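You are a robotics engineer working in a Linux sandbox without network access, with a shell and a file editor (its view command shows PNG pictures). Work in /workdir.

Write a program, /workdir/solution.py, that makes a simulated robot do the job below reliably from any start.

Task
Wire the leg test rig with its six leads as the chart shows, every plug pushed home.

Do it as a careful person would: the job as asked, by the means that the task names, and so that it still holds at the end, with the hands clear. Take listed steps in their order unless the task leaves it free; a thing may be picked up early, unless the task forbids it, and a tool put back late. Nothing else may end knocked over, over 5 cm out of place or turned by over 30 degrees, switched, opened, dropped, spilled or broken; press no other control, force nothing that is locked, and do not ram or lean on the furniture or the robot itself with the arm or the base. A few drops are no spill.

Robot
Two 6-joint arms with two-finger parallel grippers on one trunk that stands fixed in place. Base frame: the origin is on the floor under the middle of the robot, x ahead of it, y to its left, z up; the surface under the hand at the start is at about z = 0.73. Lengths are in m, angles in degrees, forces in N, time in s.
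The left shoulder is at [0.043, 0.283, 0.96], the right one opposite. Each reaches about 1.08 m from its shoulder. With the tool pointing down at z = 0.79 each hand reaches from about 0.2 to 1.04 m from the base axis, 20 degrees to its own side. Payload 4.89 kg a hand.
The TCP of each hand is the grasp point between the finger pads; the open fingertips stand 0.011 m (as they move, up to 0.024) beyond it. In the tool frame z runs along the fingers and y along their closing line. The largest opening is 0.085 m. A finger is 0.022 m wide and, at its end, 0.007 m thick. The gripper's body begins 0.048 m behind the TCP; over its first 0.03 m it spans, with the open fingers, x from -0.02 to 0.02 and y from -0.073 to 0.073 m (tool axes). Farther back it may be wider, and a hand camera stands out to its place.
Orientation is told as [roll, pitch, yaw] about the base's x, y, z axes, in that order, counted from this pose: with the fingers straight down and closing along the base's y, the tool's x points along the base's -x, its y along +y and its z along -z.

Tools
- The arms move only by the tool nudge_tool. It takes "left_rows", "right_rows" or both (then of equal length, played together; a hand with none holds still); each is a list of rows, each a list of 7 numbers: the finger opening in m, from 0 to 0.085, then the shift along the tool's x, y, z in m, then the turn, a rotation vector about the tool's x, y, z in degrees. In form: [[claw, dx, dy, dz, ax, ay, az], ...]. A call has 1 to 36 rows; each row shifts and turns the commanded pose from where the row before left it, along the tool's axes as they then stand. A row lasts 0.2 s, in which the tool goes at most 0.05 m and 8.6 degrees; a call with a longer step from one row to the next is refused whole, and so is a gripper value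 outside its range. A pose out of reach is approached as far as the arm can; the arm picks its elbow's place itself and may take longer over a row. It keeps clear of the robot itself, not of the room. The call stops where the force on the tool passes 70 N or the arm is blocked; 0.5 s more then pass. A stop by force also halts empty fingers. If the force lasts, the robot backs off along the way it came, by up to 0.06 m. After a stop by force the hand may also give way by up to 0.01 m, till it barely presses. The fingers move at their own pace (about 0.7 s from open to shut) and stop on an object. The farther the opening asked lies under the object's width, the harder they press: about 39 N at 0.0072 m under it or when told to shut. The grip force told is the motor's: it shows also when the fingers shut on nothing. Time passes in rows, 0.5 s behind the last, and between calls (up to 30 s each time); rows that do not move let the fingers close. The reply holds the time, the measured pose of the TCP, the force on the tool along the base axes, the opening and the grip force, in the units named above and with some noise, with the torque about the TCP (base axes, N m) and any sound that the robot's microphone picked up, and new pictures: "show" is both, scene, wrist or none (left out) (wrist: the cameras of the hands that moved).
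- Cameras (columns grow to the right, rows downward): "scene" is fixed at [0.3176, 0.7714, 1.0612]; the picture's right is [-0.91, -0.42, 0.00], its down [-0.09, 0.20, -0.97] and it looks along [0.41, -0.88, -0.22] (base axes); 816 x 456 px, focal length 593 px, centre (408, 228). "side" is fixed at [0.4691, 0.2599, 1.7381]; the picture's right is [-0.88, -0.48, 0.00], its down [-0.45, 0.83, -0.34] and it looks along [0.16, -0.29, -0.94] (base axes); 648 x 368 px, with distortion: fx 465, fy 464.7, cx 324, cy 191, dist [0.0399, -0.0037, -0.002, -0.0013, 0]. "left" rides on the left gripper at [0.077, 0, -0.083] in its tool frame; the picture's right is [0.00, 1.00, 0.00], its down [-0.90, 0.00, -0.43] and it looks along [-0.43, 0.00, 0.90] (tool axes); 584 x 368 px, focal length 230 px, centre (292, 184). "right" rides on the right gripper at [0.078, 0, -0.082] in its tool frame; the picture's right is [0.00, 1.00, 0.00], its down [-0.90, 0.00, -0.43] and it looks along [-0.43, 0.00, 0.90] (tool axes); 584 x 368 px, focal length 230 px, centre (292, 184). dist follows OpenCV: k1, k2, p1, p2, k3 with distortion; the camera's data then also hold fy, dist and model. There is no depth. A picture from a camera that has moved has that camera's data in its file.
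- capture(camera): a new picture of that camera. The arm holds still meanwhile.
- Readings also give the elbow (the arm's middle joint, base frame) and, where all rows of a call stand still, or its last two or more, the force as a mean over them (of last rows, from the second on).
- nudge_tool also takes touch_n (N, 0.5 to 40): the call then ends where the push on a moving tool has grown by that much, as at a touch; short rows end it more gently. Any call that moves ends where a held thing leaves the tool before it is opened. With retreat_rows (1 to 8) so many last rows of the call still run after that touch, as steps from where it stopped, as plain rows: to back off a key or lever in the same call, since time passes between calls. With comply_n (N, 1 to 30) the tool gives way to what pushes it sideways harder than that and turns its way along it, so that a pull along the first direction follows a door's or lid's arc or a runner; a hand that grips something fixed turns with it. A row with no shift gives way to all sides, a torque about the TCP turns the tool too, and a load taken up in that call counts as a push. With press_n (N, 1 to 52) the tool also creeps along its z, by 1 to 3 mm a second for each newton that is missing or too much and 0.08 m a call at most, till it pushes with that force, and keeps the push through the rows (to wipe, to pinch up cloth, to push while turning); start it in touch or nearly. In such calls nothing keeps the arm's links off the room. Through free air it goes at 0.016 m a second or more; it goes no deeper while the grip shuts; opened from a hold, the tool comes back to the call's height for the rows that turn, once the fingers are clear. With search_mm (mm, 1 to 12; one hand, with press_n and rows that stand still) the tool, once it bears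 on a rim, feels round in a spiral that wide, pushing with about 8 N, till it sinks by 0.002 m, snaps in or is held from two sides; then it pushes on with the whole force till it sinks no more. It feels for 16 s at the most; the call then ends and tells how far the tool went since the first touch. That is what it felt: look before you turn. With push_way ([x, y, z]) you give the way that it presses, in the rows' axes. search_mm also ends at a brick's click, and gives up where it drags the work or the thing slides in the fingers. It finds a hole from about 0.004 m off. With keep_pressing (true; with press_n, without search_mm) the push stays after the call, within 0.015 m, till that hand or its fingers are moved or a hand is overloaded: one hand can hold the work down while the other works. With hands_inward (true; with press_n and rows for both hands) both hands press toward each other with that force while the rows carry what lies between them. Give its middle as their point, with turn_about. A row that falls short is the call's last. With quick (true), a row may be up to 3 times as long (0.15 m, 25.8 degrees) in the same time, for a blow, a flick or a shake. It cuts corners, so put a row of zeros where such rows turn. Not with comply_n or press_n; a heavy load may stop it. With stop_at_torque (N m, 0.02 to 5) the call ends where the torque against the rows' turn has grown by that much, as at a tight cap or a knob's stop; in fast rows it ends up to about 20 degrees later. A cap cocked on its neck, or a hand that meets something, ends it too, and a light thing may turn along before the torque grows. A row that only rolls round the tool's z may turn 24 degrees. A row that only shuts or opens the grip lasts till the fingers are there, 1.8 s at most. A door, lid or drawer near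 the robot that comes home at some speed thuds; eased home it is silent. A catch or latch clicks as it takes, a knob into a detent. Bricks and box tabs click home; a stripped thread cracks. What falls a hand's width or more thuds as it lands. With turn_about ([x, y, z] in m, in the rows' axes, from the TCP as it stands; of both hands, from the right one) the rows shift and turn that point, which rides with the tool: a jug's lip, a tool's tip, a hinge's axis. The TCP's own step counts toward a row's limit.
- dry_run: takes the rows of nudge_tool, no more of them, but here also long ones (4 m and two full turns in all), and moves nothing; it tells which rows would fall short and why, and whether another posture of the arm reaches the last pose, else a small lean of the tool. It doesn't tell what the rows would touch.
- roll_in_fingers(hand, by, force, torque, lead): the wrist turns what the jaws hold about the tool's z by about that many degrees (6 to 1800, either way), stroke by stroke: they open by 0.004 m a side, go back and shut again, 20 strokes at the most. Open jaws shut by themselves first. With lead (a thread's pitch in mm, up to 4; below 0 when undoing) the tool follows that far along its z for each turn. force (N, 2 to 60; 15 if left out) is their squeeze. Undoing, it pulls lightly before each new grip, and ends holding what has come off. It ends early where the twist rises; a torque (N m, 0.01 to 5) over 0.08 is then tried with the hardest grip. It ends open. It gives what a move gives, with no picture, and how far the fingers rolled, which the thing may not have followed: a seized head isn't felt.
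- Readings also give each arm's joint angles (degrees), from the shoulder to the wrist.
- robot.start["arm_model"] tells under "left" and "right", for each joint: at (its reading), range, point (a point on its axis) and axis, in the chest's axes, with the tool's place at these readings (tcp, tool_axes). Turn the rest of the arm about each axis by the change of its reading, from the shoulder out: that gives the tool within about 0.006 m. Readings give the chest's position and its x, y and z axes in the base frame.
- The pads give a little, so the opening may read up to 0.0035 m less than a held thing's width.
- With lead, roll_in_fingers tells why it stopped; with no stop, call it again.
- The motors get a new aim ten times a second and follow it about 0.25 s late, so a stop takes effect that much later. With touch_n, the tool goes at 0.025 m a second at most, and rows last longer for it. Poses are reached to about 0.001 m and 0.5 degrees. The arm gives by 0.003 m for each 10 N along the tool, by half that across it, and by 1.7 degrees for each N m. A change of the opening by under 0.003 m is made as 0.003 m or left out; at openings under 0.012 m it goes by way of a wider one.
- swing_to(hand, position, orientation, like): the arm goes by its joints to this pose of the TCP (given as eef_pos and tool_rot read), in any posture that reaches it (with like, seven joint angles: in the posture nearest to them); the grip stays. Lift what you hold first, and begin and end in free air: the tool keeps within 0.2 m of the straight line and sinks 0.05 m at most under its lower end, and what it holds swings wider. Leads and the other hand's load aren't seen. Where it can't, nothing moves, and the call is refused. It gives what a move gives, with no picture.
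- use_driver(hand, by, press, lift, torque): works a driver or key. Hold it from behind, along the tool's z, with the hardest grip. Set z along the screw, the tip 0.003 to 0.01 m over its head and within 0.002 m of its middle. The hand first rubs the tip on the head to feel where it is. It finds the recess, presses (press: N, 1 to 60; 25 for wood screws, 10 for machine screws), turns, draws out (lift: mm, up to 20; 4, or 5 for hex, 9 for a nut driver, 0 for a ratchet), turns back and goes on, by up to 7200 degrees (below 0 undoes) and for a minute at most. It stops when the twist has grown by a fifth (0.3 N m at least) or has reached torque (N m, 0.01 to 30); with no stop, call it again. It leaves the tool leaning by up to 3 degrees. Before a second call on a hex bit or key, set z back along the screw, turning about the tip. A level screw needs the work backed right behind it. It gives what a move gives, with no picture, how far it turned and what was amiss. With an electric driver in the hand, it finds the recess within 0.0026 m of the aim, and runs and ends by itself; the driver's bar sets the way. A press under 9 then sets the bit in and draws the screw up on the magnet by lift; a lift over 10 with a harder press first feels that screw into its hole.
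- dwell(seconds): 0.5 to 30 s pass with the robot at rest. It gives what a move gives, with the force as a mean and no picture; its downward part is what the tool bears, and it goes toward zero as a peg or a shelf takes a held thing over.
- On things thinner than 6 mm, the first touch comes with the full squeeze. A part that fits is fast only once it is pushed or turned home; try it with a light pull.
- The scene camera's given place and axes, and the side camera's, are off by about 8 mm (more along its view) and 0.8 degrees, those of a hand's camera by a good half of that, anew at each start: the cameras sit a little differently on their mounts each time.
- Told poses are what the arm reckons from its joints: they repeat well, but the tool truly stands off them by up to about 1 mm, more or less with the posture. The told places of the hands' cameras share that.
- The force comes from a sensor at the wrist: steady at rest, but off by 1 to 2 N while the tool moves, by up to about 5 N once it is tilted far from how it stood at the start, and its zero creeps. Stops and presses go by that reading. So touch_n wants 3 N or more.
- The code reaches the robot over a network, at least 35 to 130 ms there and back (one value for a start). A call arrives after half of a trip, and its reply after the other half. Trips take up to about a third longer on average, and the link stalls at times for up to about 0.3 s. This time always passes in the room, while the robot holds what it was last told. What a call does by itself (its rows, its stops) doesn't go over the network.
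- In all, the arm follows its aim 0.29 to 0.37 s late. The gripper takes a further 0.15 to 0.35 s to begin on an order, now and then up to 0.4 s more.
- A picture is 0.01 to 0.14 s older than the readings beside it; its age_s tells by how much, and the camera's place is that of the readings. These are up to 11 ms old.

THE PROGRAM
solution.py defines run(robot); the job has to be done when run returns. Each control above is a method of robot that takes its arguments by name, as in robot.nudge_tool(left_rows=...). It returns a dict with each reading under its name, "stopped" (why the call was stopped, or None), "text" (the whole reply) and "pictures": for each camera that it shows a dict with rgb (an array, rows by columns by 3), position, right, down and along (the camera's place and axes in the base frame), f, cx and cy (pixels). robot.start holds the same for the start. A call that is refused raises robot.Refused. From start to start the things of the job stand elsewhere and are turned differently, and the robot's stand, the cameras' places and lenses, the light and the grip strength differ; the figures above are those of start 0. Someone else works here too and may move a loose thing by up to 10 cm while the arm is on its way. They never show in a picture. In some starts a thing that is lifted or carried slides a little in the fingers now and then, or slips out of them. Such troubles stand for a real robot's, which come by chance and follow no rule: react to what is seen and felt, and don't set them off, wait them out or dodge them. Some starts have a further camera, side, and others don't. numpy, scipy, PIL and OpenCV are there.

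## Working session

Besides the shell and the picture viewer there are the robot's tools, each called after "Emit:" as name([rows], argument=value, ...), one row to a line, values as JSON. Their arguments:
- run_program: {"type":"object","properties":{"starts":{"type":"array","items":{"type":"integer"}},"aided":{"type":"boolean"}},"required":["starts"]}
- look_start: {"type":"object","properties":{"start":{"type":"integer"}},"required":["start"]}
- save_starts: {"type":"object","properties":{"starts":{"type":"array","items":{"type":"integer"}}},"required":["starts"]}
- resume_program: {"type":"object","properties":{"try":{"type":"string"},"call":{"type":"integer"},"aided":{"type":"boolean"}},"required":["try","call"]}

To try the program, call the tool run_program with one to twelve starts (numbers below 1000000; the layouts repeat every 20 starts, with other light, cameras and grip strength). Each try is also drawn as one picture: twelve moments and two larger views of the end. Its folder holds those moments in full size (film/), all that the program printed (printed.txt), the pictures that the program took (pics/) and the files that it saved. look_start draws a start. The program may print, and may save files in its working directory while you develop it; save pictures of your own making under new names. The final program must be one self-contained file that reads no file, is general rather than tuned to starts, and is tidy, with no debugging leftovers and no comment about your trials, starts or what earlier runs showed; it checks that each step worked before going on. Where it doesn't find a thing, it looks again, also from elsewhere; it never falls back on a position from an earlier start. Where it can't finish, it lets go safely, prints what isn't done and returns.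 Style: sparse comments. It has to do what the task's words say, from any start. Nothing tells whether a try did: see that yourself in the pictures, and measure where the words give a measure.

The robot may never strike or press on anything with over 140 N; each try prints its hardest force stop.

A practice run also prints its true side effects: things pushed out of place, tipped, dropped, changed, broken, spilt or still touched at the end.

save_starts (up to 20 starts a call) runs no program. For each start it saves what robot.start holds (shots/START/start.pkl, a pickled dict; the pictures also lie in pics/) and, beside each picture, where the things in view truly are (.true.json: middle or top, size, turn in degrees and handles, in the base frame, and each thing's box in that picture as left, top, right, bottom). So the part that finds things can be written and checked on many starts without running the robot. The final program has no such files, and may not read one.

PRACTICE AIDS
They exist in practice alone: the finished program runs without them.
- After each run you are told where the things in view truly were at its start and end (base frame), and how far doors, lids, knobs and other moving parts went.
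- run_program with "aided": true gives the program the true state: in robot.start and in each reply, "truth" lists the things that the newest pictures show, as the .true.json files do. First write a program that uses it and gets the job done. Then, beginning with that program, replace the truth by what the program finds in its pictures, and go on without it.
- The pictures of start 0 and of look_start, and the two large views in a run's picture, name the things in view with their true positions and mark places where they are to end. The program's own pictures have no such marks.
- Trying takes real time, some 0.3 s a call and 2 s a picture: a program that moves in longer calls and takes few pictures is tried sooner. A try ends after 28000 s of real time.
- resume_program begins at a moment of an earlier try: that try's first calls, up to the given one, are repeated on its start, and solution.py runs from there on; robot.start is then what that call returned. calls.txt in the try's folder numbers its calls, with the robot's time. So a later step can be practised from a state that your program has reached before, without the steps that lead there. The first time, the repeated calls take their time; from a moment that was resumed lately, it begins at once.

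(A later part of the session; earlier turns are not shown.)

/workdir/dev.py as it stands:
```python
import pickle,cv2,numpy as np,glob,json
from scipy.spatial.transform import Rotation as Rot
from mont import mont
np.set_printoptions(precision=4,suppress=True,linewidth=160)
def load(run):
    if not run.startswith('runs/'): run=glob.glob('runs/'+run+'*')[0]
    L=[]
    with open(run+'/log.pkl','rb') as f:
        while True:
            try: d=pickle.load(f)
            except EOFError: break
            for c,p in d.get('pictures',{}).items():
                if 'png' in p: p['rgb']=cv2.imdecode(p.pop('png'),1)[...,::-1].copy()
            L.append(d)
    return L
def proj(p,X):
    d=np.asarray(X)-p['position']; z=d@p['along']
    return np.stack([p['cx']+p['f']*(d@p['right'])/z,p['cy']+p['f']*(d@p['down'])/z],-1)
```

View /workdir/v/a.png

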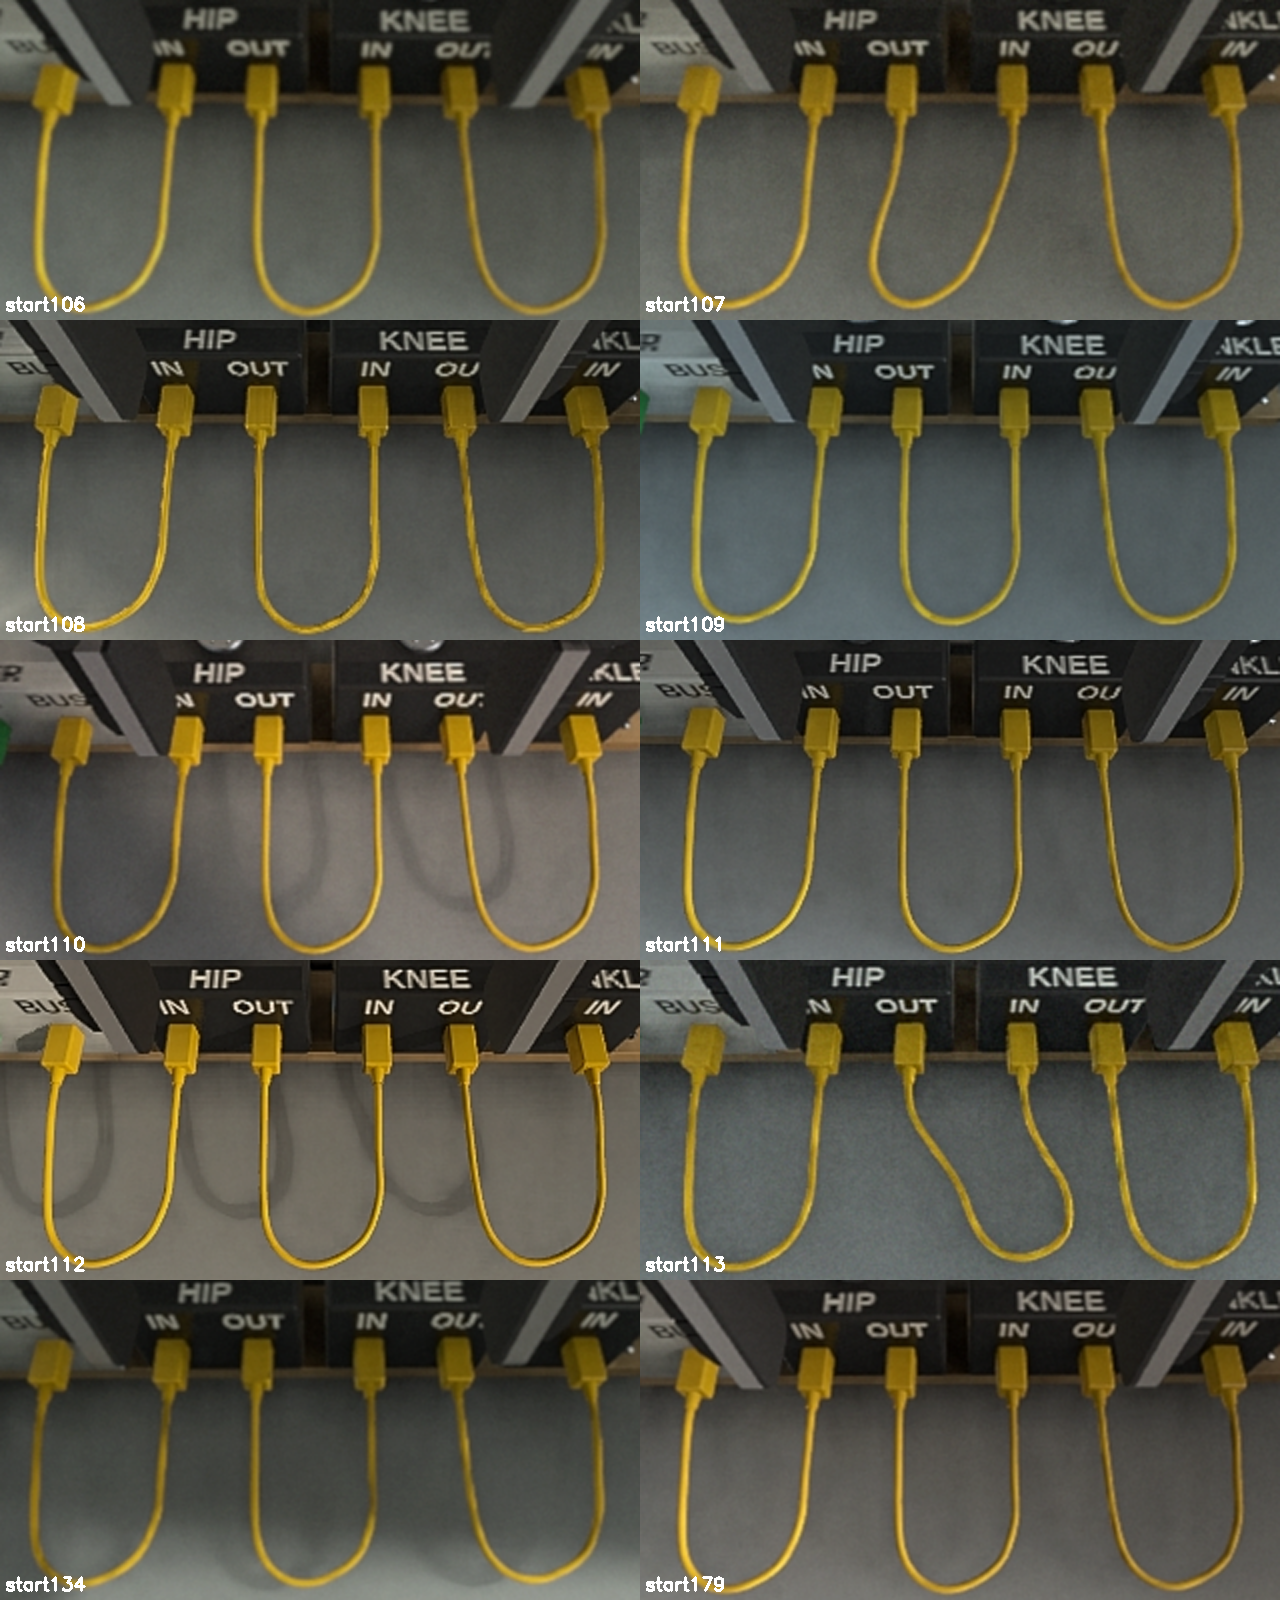

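Emit:
run_program(starts=[115,116,117,118,140,121,122,123,124,125])

```text
start 115: the program ran to its end; ended at 711 s after 285 calls; force stops 0; side effects: none; picture: runs/022_start115/film.png
truly, at the start (base frame, m): power lead middle [0.574, 0.29, 0.733]; power plug middle [0.63, 0.383, 0.736], turned -59.0 degrees; power plug middle [0.683, 0.294, 0.736], turned -59.0 degrees; sensor lead middle [0.473, 0.142, 0.733]; sensor plug middle [0.565, 0.197, 0.736], turned -84.0 degrees; sensor plug middle [0.574, 0.108, 0.736], turned -84.0 degrees; sensor lead middle [0.56, 0.038, 0.733]; sensor plug middle [0.667, 0.038, 0.736], turned -115.0 degrees; sensor plug middle [0.63, -0.043, 0.736], turned -115.0 degrees; bus lead middle [0.482, -0.103, 0.733]; bus plug middle [0.563, -0.078, 0.736], turned -92.0 degrees; bus plug middle [0.562, -0.134, 0.736], turned -92.0 degrees; bus lead middle [0.569, -0.174, 0.733]; bus plug middle [0.653, -0.154, 0.736], turned -96.0 degrees; bus plug middle [0.647, -0.209, 0.736], turned -96.0 degrees; bus lead middle [0.604, -0.374, 0.733]
truly, at the end (base frame, m): power lead middle [0.614, 0.198, 0.755]; power plug middle [0.696, 0.3, 0.772], turned -90.0 degrees; power plug middle [0.696, 0.095, 0.771], turned -90.0 degrees; sensor lead middle [0.612, 0.138, 0.757]; sensor plug middle [0.698, 0.23, 0.772], turned -90.0 degrees; sensor plug middle [0.698, 0.045, 0.772], turned -90.0 degrees; sensor lead middle [0.609, 0.08, 0.758]; sensor plug middle [0.698, 0.165, 0.772], turned -90.0 degrees; sensor plug middle [0.698, -0.005, 0.772], turned -90.0 degrees; bus lead middle [0.618, -0.089, 0.764]; bus plug middle [0.698, -0.055, 0.772], turned -90.0 degrees; bus plug middle [0.698, -0.125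, 0.772], turned -90.0 degrees; bus lead middle [0.618, -0.209, 0.765]; bus plug middle [0.698, -0.175, 0.772], turned -90.0 degrees; bus plug middle [0.698, -0.24, 0.772], turned -90.0 degrees; bus lead middle [0.619, -0.327, 0.764]

start 116: the program ran to its end; ended at 663 s after 267 calls; force stops 0; side effects: none; picture: runs/022_start116/film.png
truly, at the start (base frame, m): power lead middle [0.44, 0.163, 0.733]; power plug middle [0.509, 0.247, 0.736], turned -68.0 degrees; power plug middle [0.548, 0.15, 0.736], turned -68.0 degrees; sensor lead middle [0.443, 0.022, 0.733]; sensor plug middle [0.52, 0.096, 0.736], turned -71.0 degrees; sensor plug middle [0.549, 0.011, 0.737], turned -71.0 degrees; sensor lead middle [0.555, 0.006, 0.733]; sensor plug middle [0.656, 0.044, 0.736], turned -94.0 degrees; sensor plug middle [0.649, -0.046, 0.736], turned -94.0 degrees; bus lead middle [0.56, -0.165, 0.733]; bus plug middle [0.616, -0.101, 0.736], turned -60.0 degrees; bus plug middle [0.644, -0.149, 0.736], turned -60.0 degrees; bus lead middle [0.54, -0.244, 0.733]; bus plug middle [0.62, -0.215, 0.736], turned -89.0 degrees; bus plug middle [0.621, -0.271, 0.736], turned -89.0 degrees; bus lead middle [0.512, -0.346, 0.733]
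truly, at the end (base frame, m): power lead middle [0.614, 0.197, 0.756]; power plug middle [0.696, 0.3, 0.772], turned -90.0 degrees; power plug middle [0.696, 0.095, 0.772], turned -90.0 degrees; sensor lead middle [0.611, 0.138, 0.757]; sensor plug middle [0.698, 0.23, 0.772], turned -90.0 degrees; sensor plug middle [0.698, 0.045, 0.772], turned -90.0 degrees; sensor lead middle [0.611, 0.08, 0.751]; sensor plug middle [0.698, 0.165, 0.772], turned -90.0 degrees; sensor plug middle [0.698, -0.005, 0.772], turned -90.0 degrees; bus lead middle [0.618, -0.09, 0.764]; bus plug middle [0.698, -0.055, 0.772], turned -90.0 degrees; bus plug middle [0.698, -0.125, 0.772], turned -90.0 degrees; bus lead middle [0.618, -0.207, 0.764]; bus plug middle [0.698, -0.175, 0.772], turned -90.0 degrees; bus plug middle [0.698, -0.24, 0.772], turned -90.0 degrees; bus lead middle [0.619, -0.327, 0.764]

start 117: the program ran to its end; ended at 668 s after 267 calls; force stops 0; side effects: none; picture: runs/022_start117/film.png
truly, at the start (base frame, m): power lead middle [0.565, 0.345, 0.733]; power plug middle [0.659, 0.399, 0.736], turned -89.0 degrees; power plug middle [0.662, 0.295, 0.736], turned -89.0 degrees; sensor lead middle [0.455, 0.008, 0.733]; sensor plug middle [0.512, 0.099, 0.736], turned -57.0 degrees; sensor plug middle [0.561, 0.023, 0.736], turned -57.0 degrees; sensor lead middle [0.579, 0.09, 0.733]; sensor plug middle [0.682, 0.105, 0.736], turned -106.0 degrees; sensor plug middle [0.658, 0.018, 0.736], turned -106.0 degrees; bus lead middle [0.537, -0.102, 0.733]; bus plug middle [0.613, -0.063, 0.736], turned -81.0 degrees; bus plug middle [0.621, -0.118, 0.736], turned -81.0 degrees; bus lead middle [0.565, -0.213, 0.733]; bus plug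 middle [0.65, -0.21, 0.736], turned -106.0 degrees; bus plug middle [0.635, -0.263, 0.736], turned -106.0 degrees; bus lead middle [0.586, -0.39, 0.733]
truly, at the end (base frame, m): power lead middle [0.613, 0.197, 0.759]; power plug middle [0.696, 0.3, 0.772], turned -90.0 degrees; power plug middle [0.696, 0.095, 0.772], turned -90.0 degrees; sensor lead middle [0.611, 0.138, 0.759]; sensor plug middle [0.698, 0.23, 0.772], turned -90.0 degrees; sensor plug middle [0.698, 0.045, 0.772], turned -90.0 degrees; sensor lead middle [0.61, 0.082, 0.756]; sensor plug middle [0.698, 0.165, 0.772], turned -90.0 degrees; sensor plug middle [0.698, -0.005, 0.772], turned -90.0 degrees; bus lead middle [0.618, -0.09, 0.764]; bus plug middle [0.698, -0.055, 0.772], turned -90.0 degrees; bus plug middle [0.698, -0.125, 0.772], turned -90.0 degrees; bus lead middle [0.618, -0.207, 0.764]; bus plug middle [0.698, -0.175, 0.772], turned -90.0 degrees; bus plug middle [0.698, -0.24, 0.772], turned -90.0 degrees; bus lead middle [0.618, -0.327, 0.765]

start 118: the program ran to its end; ended at 726 s after 285 calls; force stops 0; side effects: none; picture: runs/022_start118/film.png
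truly, at the start (base frame, m): power lead middle [0.579, 0.256, 0.733]; power plug middle [0.682, 0.289, 0.736], turned -101.0 degrees; power plug middle [0.663, 0.187, 0.736], turned -101.0 degrees; sensor lead middle [0.581, 0.049, 0.733]; sensor plug middle [0.66, 0.127, 0.736], turned -66.0 degrees; sensor plug middle [0.682, 0.045, 0.736], turned -66.0 degrees; sensor lead middle [0.594, -0.057, 0.733]; sensor plug middle [0.675, -0.009, 0.736], turned -90.0 degrees; sensor plug middle [0.707, -0.091, 0.736], turned -87.0 degrees; bus lead middle [0.546, -0.125, 0.733]; bus plug middle [0.631, -0.121, 0.736], turned -105.0 degrees; bus plug middle [0.615, -0.174, 0.736], turned -106.0 degrees; bus lead middle [0.608, -0.233, 0.733]; bus plug middle [0.693, -0.228, 0.736], turned -106.0 degrees; bus plug middle [0.678, -0.282, 0.736], turned -106.0 degrees; bus lead middle [0.597, -0.402, 0.733]
truly, at the end (base frame, m): power lead middle [0.663, 0.147, 0.758]; power plug middle [0.746, 0.25, 0.772], turned -90.0 degrees; power plug middle [0.746, 0.045, 0.772], turned -90.0 degrees; sensor lead middle [0.662, 0.087, 0.755]; sensor plug middle [0.748, 0.18, 0.772], turned -90.0 degrees; sensor plug middle [0.748, -0.005, 0.772], turned -90.0 degrees; sensor lead middle [0.658, 0.03, 0.759]; sensor plug middle [0.748, 0.115, 0.772], turned -90.0 degrees; sensor plug middle [0.748, -0.055, 0.772], turned -90.0 degrees; bus lead middle [0.668, -0.14, 0.764]; bus plug middle [0.748, -0.105, 0.772], turned -90.0 degrees; bus plug middle [0.748, -0.175, 0.772], turned -90.0 degrees; bus lead middle [0.668, -0.257, 0.765]; bus plug middle [0.748, -0.225, 0.772], turned -90.0 degrees; bus plug middle [0.748, -0.29, 0.772], turned -90.0 degrees; bus lead middle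 [0.669, -0.377, 0.764]

start 140: the program ran to its end; ended at 1075 s after 424 calls; force stops 0; side effects: none; picture: runs/022_start140/film.png
truly, at the start (base frame, m): power lead middle [0.664, 0.24, 0.733]; power plug middle [0.724, 0.331, 0.736], turned -62.0 degrees; power plug middle [0.773, 0.239, 0.736], turned -62.0 degrees; sensor lead middle [0.575, 0.101, 0.733]; sensor plug middle [0.682, 0.104, 0.736], turned -113.0 degrees; sensor plug middle [0.647, 0.021, 0.737], turned -113.0 degrees; sensor lead middle [0.685, 0.018, 0.733]; sensor plug middle [0.785, 0.066, 0.736], turned -93.0 degrees; sensor plug middle [0.781, -0.023, 0.736], turned -93.0 degrees; bus lead middle [0.585, -0.13, 0.733]; bus plug middle [0.652, -0.078, 0.736], turned -71.0 degrees; bus plug middle [0.67, -0.131, 0.736], turned -71.0 degrees; bus lead middle [0.687, -0.157, 0.733]; bus plug middle [0.775, -0.143, 0.736], turned -122.0 degrees; bus plug middle [0.746, -0.191, 0.736], turned -122.0 degrees; bus lead middle [0.641, -0.338, 0.733]
truly, at the end (base frame, m): power lead middle [0.773, 0.189, 0.804]; power plug middle [0.796, 0.299, 0.772], turned -87.0 degrees; power plug middle [0.796, 0.096, 0.772], turned -121.0 degrees; sensor lead middle [0.71, 0.137, 0.757]; sensor plug middle [0.797, 0.23, 0.772], turned -89.0 degrees; sensor plug middle [0.798, 0.045, 0.772], turned -90.0 degrees; sensor lead middle [0.709, 0.076, 0.759]; sensor plug middle [0.798, 0.165, 0.772], turned -90.0 degrees; sensor plug middle [0.798, -0.005, 0.772], turned -90.0 degrees; bus lead middle [0.718, -0.09, 0.764]; bus plug middle [0.798, -0.055, 0.772], turned -90.0 degrees; bus plug middle [0.798, -0.125, 0.772], turned -90.0 degrees; bus lead middle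 [0.729, -0.235, 0.765]; bus plug middle [0.798, -0.175, 0.772], turned -90.0 degrees; bus plug middle [0.798, -0.24, 0.772], turned -90.0 degrees; bus lead middle [0.718, -0.327, 0.764]

start 121: the program ran to its end; ended at 731 s after 286 calls; force stops 0; side effects: none; picture: runs/022_start121/film.png
truly, at the start (base frame, m): power lead middle [0.565, 0.293, 0.733]; power plug middle [0.664, 0.337, 0.736], turned -95.0 degrees; power plug middle [0.656, 0.233, 0.736], turned -95.0 degrees; sensor lead middle [0.477, 0.087, 0.733]; sensor plug middle [0.536, 0.177, 0.736], turned -58.0 degrees; sensor plug middle [0.583, 0.1, 0.736], turned -58.0 degrees; sensor lead middle [0.575, 0.062, 0.734]; sensor plug middle [0.666, 0.11, 0.736], turned -84.0 degrees; sensor plug middle [0.676, 0.021, 0.736], turned -84.0 degrees; bus lead middle [0.589, -0.04, 0.733]; bus plug middle [0.674, -0.034, 0.736], turned -104.0 degrees; bus plug middle [0.66, -0.088, 0.736], turned -104.0 degrees; bus lead middle [0.59, -0.187, 0.733]; bus plug middle [0.675, -0.193, 0.736], turned -113.0 degrees; bus plug middle [0.653, -0.245, 0.736], turned -113.0 degrees; bus lead middle [0.508, -0.367, 0.733]
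truly, at the end (base frame, m): power lead middle [0.613, 0.197, 0.759]; power plug middle [0.696, 0.3, 0.772], turned -90.0 degrees; power plug middle [0.696, 0.095, 0.772], turned -90.0 degrees; sensor lead middle [0.611, 0.138, 0.76]; sensor plug middle [0.698, 0.23, 0.772], turned -90.0 degrees; sensor plug middle [0.698, 0.045, 0.772], turned -90.0 degrees; sensor lead middle [0.61, 0.084, 0.757]; sensor plug middle [0.698, 0.165, 0.772], turned -90.0 degrees; sensor plug middle [0.698, -0.005, 0.772], turned -90.0 degrees; bus lead middle [0.618, -0.09, 0.765]; bus plug middle [0.698, -0.055, 0.772], turned -90.0 degrees; bus plug middle [0.698, -0.125, 0.772], turned -90.0 degrees; bus lead middle [0.618, -0.207, 0.764]; bus plug middle [0.698, -0.175, 0.772], turned -90.0 degrees; bus plug middle [0.698, -0.24, 0.772], turned -90.0 degrees; bus lead middle [0.619, -0.327, 0.764]

start 122: the program ran to its end; ended at 721 s after 282 calls; force stops 0; side effects: none; picture: runs/022_start122/film.png
truly, at the start (base frame, m): power lead middle [0.524, 0.295, 0.733]; power plug middle [0.631, 0.31, 0.736], turned -111.0 degrees; power plug middle [0.596, 0.212, 0.737], turned -111.0 degrees; sensor lead middle [0.613, 0.187, 0.733]; sensor plug middle [0.688, 0.264, 0.736], turned -71.0 degrees; sensor plug middle [0.72, 0.18, 0.736], turned -68.0 degrees; sensor lead middle [0.563, 0.102, 0.734]; sensor plug middle [0.671, 0.129, 0.737], turned -98.0 degrees; sensor plug middle [0.647, 0.04, 0.736], turned -101.0 degrees; bus lead middle [0.627, -0.013, 0.733]; bus plug middle [0.712, -0.019, 0.736], turned -113.0 degrees; bus plug middle [0.69, -0.071, 0.736], turned -113.0 degrees; bus lead middle [0.597, -0.12, 0.733]; bus plug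 middle [0.68, -0.138, 0.736], turned -121.0 degrees; bus plug middle [0.651, -0.186, 0.736], turned -121.0 degrees; bus lead middle [0.525, -0.29, 0.733]
truly, at the end (base frame, m): power lead middle [0.663, 0.247, 0.76]; power plug middle [0.746, 0.35, 0.772], turned -90.0 degrees; power plug middle [0.746, 0.145, 0.772], turned -90.0 degrees; sensor lead middle [0.662, 0.189, 0.755]; sensor plug middle [0.748, 0.28, 0.772], turned -89.0 degrees; sensor plug middle [0.748, 0.095, 0.772], turned -91.0 degrees; sensor lead middle [0.659, 0.13, 0.756]; sensor plug middle [0.748, 0.215, 0.772], turned -90.0 degrees; sensor plug middle [0.748, 0.045, 0.772], turned -90.0 degrees; bus lead middle [0.668, -0.04, 0.764]; bus plug middle [0.748, -0.005, 0.772], turned -90.0 degrees; bus plug middle [0.748, -0.075, 0.772], turned -90.0 degrees; bus lead middle [0.668, -0.157, 0.764]; bus plug middle [0.748, -0.125, 0.772], turned -90.0 degrees; bus plug middle [0.748, -0.19, 0.772], turned -90.0 degrees; bus lead middle [0.669, -0.277, 0.764]

start 123: the program ran to its end; ended at 744 s after 297 calls; force stops 0; side effects: none; picture: runs/022_start123/film.png
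truly, at the start (base frame, m): power lead middle [0.68, 0.38, 0.733]; power plug middle [0.788, 0.368, 0.736], turned -125.0 degrees; power plug middle [0.728, 0.282, 0.736], turned -125.0 degrees; sensor lead middle [0.676, 0.186, 0.733]; sensor plug middle [0.769, 0.239, 0.736], turned -85.0 degrees; sensor plug middle [0.777, 0.149, 0.736], turned -85.0 degrees; sensor lead middle [0.587, 0.018, 0.733]; sensor plug middle [0.675, 0.08, 0.736], turned -80.0 degrees; sensor plug middle [0.69, -0.009, 0.736], turned -80.0 degrees; bus lead middle [0.699, -0.133, 0.733]; bus plug middle [0.772, -0.09, 0.736], turned -79.0 degrees; bus plug middle [0.783, -0.145, 0.736], turned -79.0 degrees; bus lead middle [0.569, -0.196, 0.733]; bus plug middle [0.652, -0.178, 0.736], turned -97.0 degrees; bus plug middle [0.646, -0.234, 0.736], turned -97.0 degrees; bus lead middle [0.703, -0.32, 0.733]
truly, at the end (base frame, m): power lead middle [0.713, 0.197, 0.759]; power plug middle [0.796, 0.3, 0.772], turned -90.0 degrees; power plug middle [0.796, 0.095, 0.772], turned -90.0 degrees; sensor lead middle [0.712, 0.138, 0.756]; sensor plug middle [0.798, 0.23, 0.772], turned -90.0 degrees; sensor plug middle [0.798, 0.045, 0.772], turned -90.0 degrees; sensor lead middle [0.709, 0.08, 0.759]; sensor plug middle [0.798, 0.165, 0.772], turned -90.0 degrees; sensor plug middle [0.798, -0.005, 0.772], turned -90.0 degrees; bus lead middle [0.718, -0.09, 0.763]; bus plug middle [0.798, -0.055, 0.772], turned -90.0 degrees; bus plug middle [0.798, -0.125, 0.772], turned -90.0 degrees; bus lead middle [0.718, -0.207, 0.765]; bus plug middle [0.798, -0.175, 0.772], turned -90.0 degrees; bus plug middle [0.798, -0.24, 0.772], turned -90.0 degrees; bus lead middle [0.719, -0.327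, 0.764]

start 124: the program ran to its end; ended at 745 s after 302 calls; force stops 0; side effects: none; picture: runs/022_start124/film.png
truly, at the start (base frame, m): power lead middle [0.558, 0.21, 0.733]; power plug middle [0.645, 0.276, 0.736], turned -81.0 degrees; power plug middle [0.661, 0.173, 0.736], turned -81.0 degrees; sensor lead middle [0.585, 0.009, 0.734]; sensor plug middle [0.665, 0.079, 0.736], turned -74.0 degrees; sensor plug middle [0.691, -0.008, 0.736], turned -75.0 degrees; sensor lead middle [0.613, -0.015, 0.733]; sensor plug middle [0.706, 0.038, 0.736], turned -85.0 degrees; sensor plug middle [0.713, -0.052, 0.736], turned -85.0 degrees; bus lead middle [0.599, -0.204, 0.733]; bus plug middle [0.683, -0.191, 0.736], turned -101.0 degrees; bus plug middle [0.673, -0.246, 0.736], turned -101.0 degrees; bus lead middle [0.559, -0.335, 0.735]; bus plug middle [0.634, -0.297, 0.736], turned -82.0 degrees; bus plug middle [0.643, -0.352, 0.737], turned -84.0 degrees; bus lead middle [0.574, -0.385, 0.733]
truly, at the end (base frame, m): power lead middle [0.663, 0.097, 0.759]; power plug middle [0.746, 0.2, 0.772], turned -90.0 degrees; power plug middle [0.746, -0.005, 0.772], turned -90.0 degrees; sensor lead middle [0.661, 0.038, 0.756]; sensor plug middle [0.748, 0.13, 0.772], turned -90.0 degrees; sensor plug middle [0.748, -0.055, 0.772], turned -90.0 degrees; sensor lead middle [0.66, -0.02, 0.754]; sensor plug middle [0.748, 0.065, 0.772], turned -90.0 degrees; sensor plug middle [0.749, -0.105, 0.772], turned -90.0 degrees; bus lead middle [0.668, -0.19, 0.765]; bus plug middle [0.748, -0.154, 0.772], turned -90.0 degrees; bus plug middle [0.748, -0.225, 0.772], turned -90.0 degrees; bus lead middle [0.668, -0.307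, 0.764]; bus plug middle [0.748, -0.275, 0.772], turned -90.0 degrees; bus plug middle [0.748, -0.34, 0.772], turned -90.0 degrees; bus lead middle [0.669, -0.427, 0.764]

start 125: the program ran to its end; ended at 758 s after 293 calls; force stops 0; side effects: none; picture: runs/022_start125/film.png
truly, at the start (base frame, m): power lead middle [0.601, 0.327, 0.733]; power plug middle [0.703, 0.364, 0.736], turned -99.0 degrees; power plug middle [0.687, 0.261, 0.736], turned -99.0 degrees; sensor lead middle [0.555, 0.17, 0.733]; sensor plug middle [0.659, 0.196, 0.736], turned -102.0 degrees; sensor plug middle [0.642, 0.105, 0.737], turned -102.0 degrees; sensor lead middle [0.675, 0.109, 0.733]; sensor plug middle [0.754, 0.18, 0.736], turned -73.0 degrees; sensor plug middle [0.781, 0.094, 0.736], turned -73.0 degrees; bus lead middle [0.613, 0.041, 0.733]; bus plug middle [0.698, 0.036, 0.736], turned -111.0 degrees; bus plug middle [0.677, -0.016, 0.736], turned -113.0 degrees; bus lead middle [0.621, -0.119, 0.733]; bus plug middle [0.7, -0.088, 0.736], turned -88.0 degrees; bus plug middle [0.703, -0.144, 0.736], turned -88.0 degrees; bus lead middle [0.622, -0.227, 0.733]
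truly, at the end (base frame, m): power lead middle [0.713, 0.297, 0.758]; power plug middle [0.796, 0.4, 0.772], turned -90.0 degrees; power plug middle [0.796, 0.195, 0.772], turned -90.0 degrees; sensor lead middle [0.711, 0.238, 0.759]; sensor plug middle [0.798, 0.33, 0.772], turned -90.0 degrees; sensor plug middle [0.798, 0.145, 0.772], turned -90.0 degrees; sensor lead middle [0.71, 0.18, 0.755]; sensor plug middle [0.798, 0.265, 0.772], turned -90.0 degrees; sensor plug middle [0.798, 0.095, 0.772], turned -90.0 degrees; bus lead middle [0.718, 0.01, 0.764]; bus plug middle [0.798, 0.045, 0.772], turned -90.0 degrees; bus plug middle [0.798, -0.025, 0.772], turned -90.0 degrees; bus lead middle [0.718, -0.107, 0.765]; bus plug middle [0.798, -0.075, 0.772], turned -90.0 degrees; bus plug middle [0.798, -0.14, 0.772], turned -90.0 degrees; bus lead middle [0.719, -0.227, 0.762]
```

View /workdir/runs/022_start140/film.png

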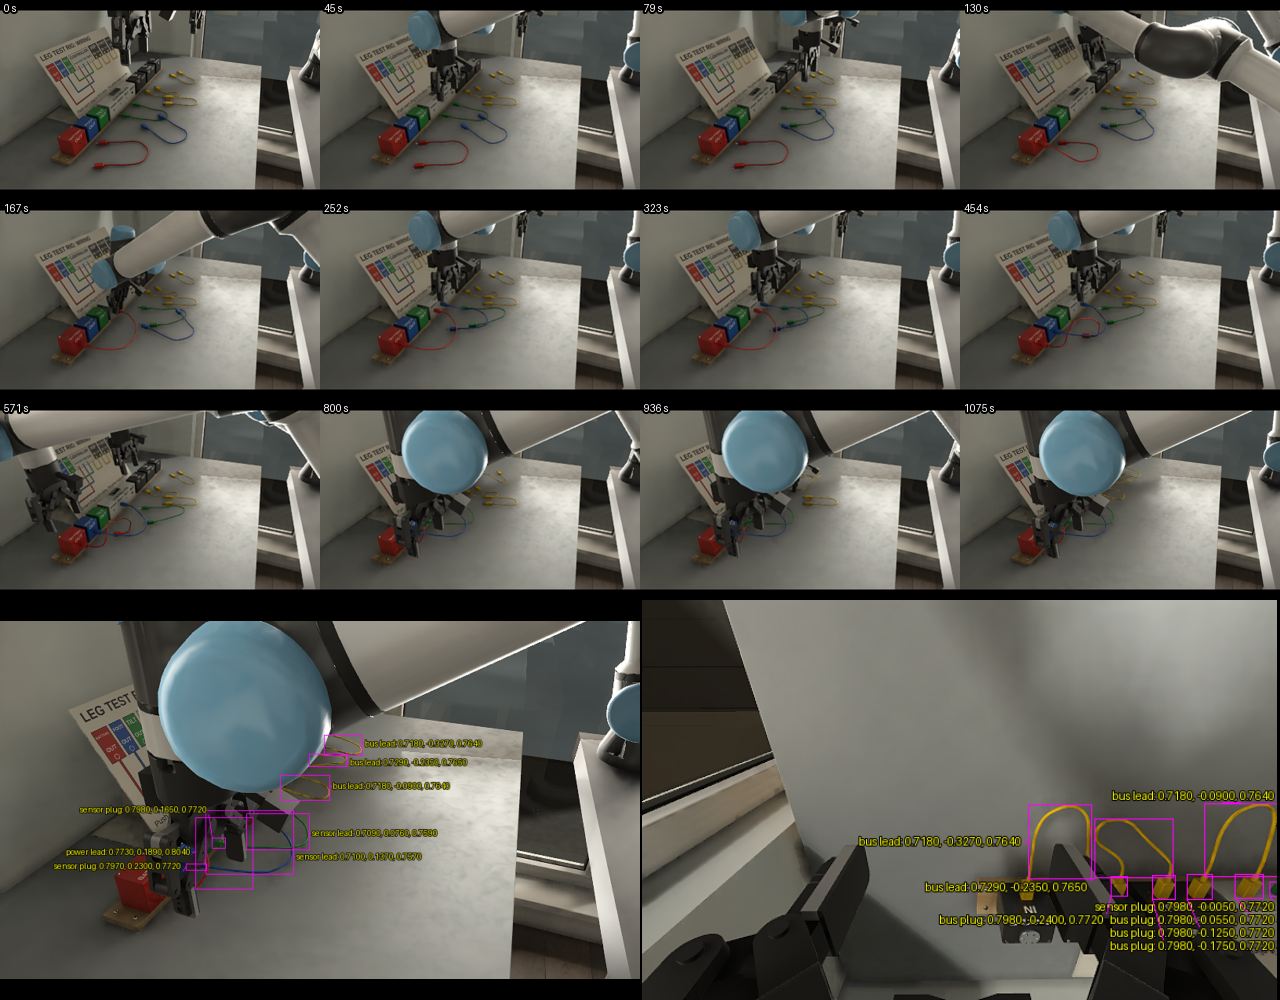

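```bash
cd /workdir && for d in runs/022_*; do echo "$d: printed=[$(cat $d/printed.txt | head -5)]"; done; ls runs/022_start140/pics | grep png | sort -n | tr '\n' ' ' | sed 's/\.png//g; s/_left/l/g; s/_right/r/g'; cat pv.py
```

```text
runs/022_start115: printed=[]
runs/022_start116: printed=[]
runs/022_start117: printed=[]
runs/022_start118: printed=[]
runs/022_start121: printed=[]
runs/022_start122: printed=[]
runs/022_start123: printed=[]
runs/022_start124: printed=[]
runs/022_start125: printed=[]
runs/022_start140: printed=[]
000l 000r 000_scene 000_side 001l 001r 002l 002r 004l 004r 005l 005r 006l 006r 008l 008r 009l 009r 010l 010r 012l 012r 014l 014r 015l 015r 016l 016r 018l 018r 021l 028l 034l 034r 036l 036r 037l 037r 038l 038r 040l 040r 043l 050l 053l 061l 061r 063l 063r 064l 064r 065l 065r 066l 066r 070l 077l 080l 088l 088r 089l 089r 090l 090r 092l 092r 093l 093r 096l 103l 107l 114l 114r 116l 116r 117l 117r 118l 118r 119l 119r 128l 128r 130l 130r 131l 131r 132l 132r 133l 133r 142l 142r 143l 143r 145l 145r 146l 146r 147l 147r 150l 156l 159l 166l 166r 167l 167r 168l 168r 170l 170r 171l 171r 180l 180r 181l 181r 182l 182r 183l 183r 185l 185r 194l 194r 195l 195r 196l 196r 197l 197r 198l 198r 201l 206l 206r 207l 207r 208l 208r 209l 209r 210l 210r 213l 219l 225l 225r 226l 226r 227l 227r 228l 228r 230l 230r 232l 237l 237r 238l 238r 239l 239r 241l 241r 242l 242r 250l 250r 252l 252r 253l 253r 254l 254r 255l 255r 257l 263l 266l 273l 273r 274l 274r 275l 275r 276l 276r 277l 277r 279l 286l 292l 292r 293l 293r 294l 294r 295l 295r 296l 296r 299l 305l 308l 315l 315r 317l 317r 318l 318r 319l 319r 320l 320r 322l 328l 330l 338l 338r 339l 339r 340l 340r 341l 341r 342l 342r 344r 350r 353r 360l 360r 361l 361r 362l 362r 363l 363r 364l 364r 366r 372r 375r 382l 382r 383l 383r 384l 384r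 385l 385r 386l 386r 388r 395r 397r 404l 404r 405l 405r 406l 406r 407l 407r 408l 408r 410r 417r 419r 426l 426r 427l 427r 428l 428r 429l 429r 430l 430r 432r 439r 441r 448l 448r 449l 449r 450l 450r 451l 451r 452l 452r 454r 460r 463r 470l 470r 471l 471r 472l 472r 473l 473r 474l 474r from dev import *
import sys
L=load(sys.argv[1]); ims=[]
for a in sys.argv[2:]:
    n=int(a[:-1]); s={'l':'left','r':'right'}[a[-1]]
    while s not in L[n]['pictures']: n+=1
    im=L[n]['pictures'][s]['rgb'][::-1,::-1,::-1].copy(); cv2.putText(im,str(n),(5,20),0,0.6,(255,255,255),2); ims.append(im)
mont(ims,'v/a.png',min(3,len(ims)) if len(ims)!=4 else 2)
```

```bash
cd /workdir && cat > pp.py <<'E'
import sys,cv2,numpy as np
from PIL import Image
ims=[]
for a in sys.argv[2:]:
    s={'l':'left','r':'right'}[a[-1]]
    im=np.array(Image.open(f'runs/{sys.argv[1]}/pics/{int(a[:-1]):03d}_{s}.png').convert('RGB'))[::-1,::-1].copy()
    cv2.putText(im,a,(5,20),0,0.6,(255,255,255),2); ims.append(im)
while len(ims)%3: ims.append(ims[0]*0)
Image.fromarray(np.vstack([np.hstack(ims[i:i+3]) for i in range(0,len(ims),3)])).save('v/a.png')
E
python3 pp.py 022_start140 90l 117l 131l 145l 168l 182l 196l 208l 227l 239l 253l 275l
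```

```text
(no output)
```

View /workdir/v/a.png

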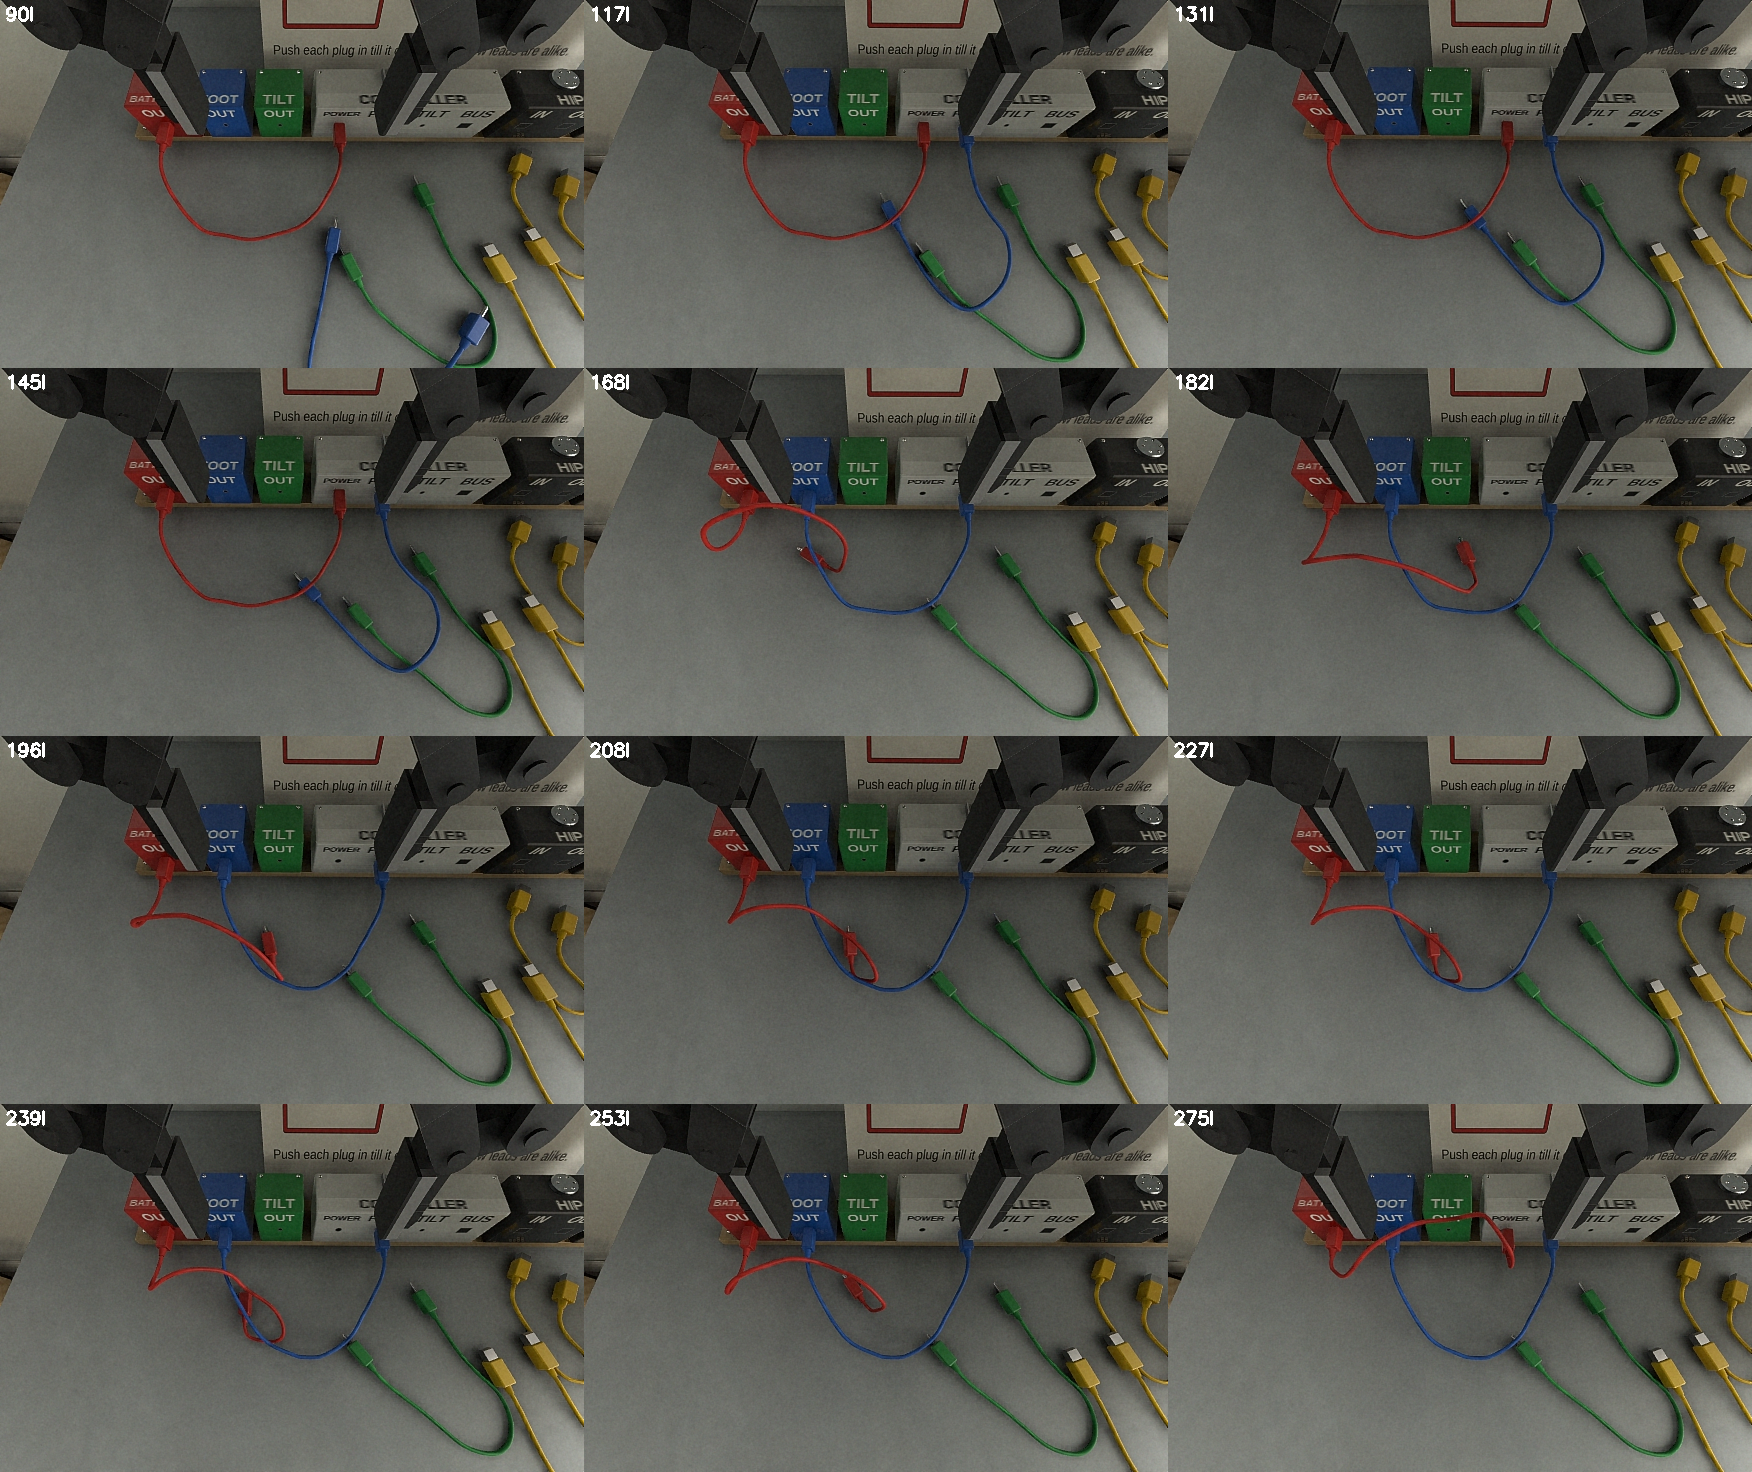

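```bash
cd /workdir && python3 pp.py 022_start140 146l 150l 156l 159l 257l 263l 266l 470l 471l 472l 473l 474l; sed -n 95,145p runs/022_start140/calls.txt | tr '\n' ';'
```

```text
95 251.8 s nudge_tool;96 254.9 s nudge_tool;97 256.7 s nudge_tool;98 258.0 s nudge_tool;99 260.1 s nudge_tool;100 261.5 s nudge_tool;101 262.8 s nudge_tool;102 266.4 s nudge_tool;103 268.6 s nudge_tool;104 270.7 s nudge_tool;105 272.9 s nudge_tool;106 275.1 s nudge_tool;107 287.2 s nudge_tool;108 289.9 s nudge_tool;109 291.7 s nudge_tool;110 293.0 s nudge_tool;111 295.2 s nudge_tool;112 296.4 s nudge_tool;113 297.7 s nudge_tool;114 301.3 s nudge_tool;115 303.5 s nudge_tool;116 305.6 s nudge_tool;117 307.8 s nudge_tool;118 309.7 s nudge_tool;119 322.5 s nudge_tool;120 325.0 s nudge_tool;121 326.3 s nudge_tool;122 328.2 s nudge_tool;123 329.5 s nudge_tool;124 330.9 s nudge_tool;125 331.8 s nudge_tool;126 332.9 s nudge_tool;127 342.8 s nudge_tool;128 343.8 s nudge_tool;129 344.8 s nudge_tool;130 347.6 s nudge_tool;131 349.7 s nudge_tool;132 350.5 s nudge_tool;133 352.2 s nudge_tool;134 353.2 s nudge_tool;135 356.9 s nudge_tool;136 359.0 s nudge_tool;137 361.3 s nudge_tool;138 363.4 s nudge_tool;139 365.6 s nudge_tool;140 376.8 s nudge_tool;141 381.0 s nudge_tool;142 383.0 s nudge_tool;143 384.2 s nudge_tool;144 389.1 s nudge_tool;145 390.6 s nudge_tool;
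```

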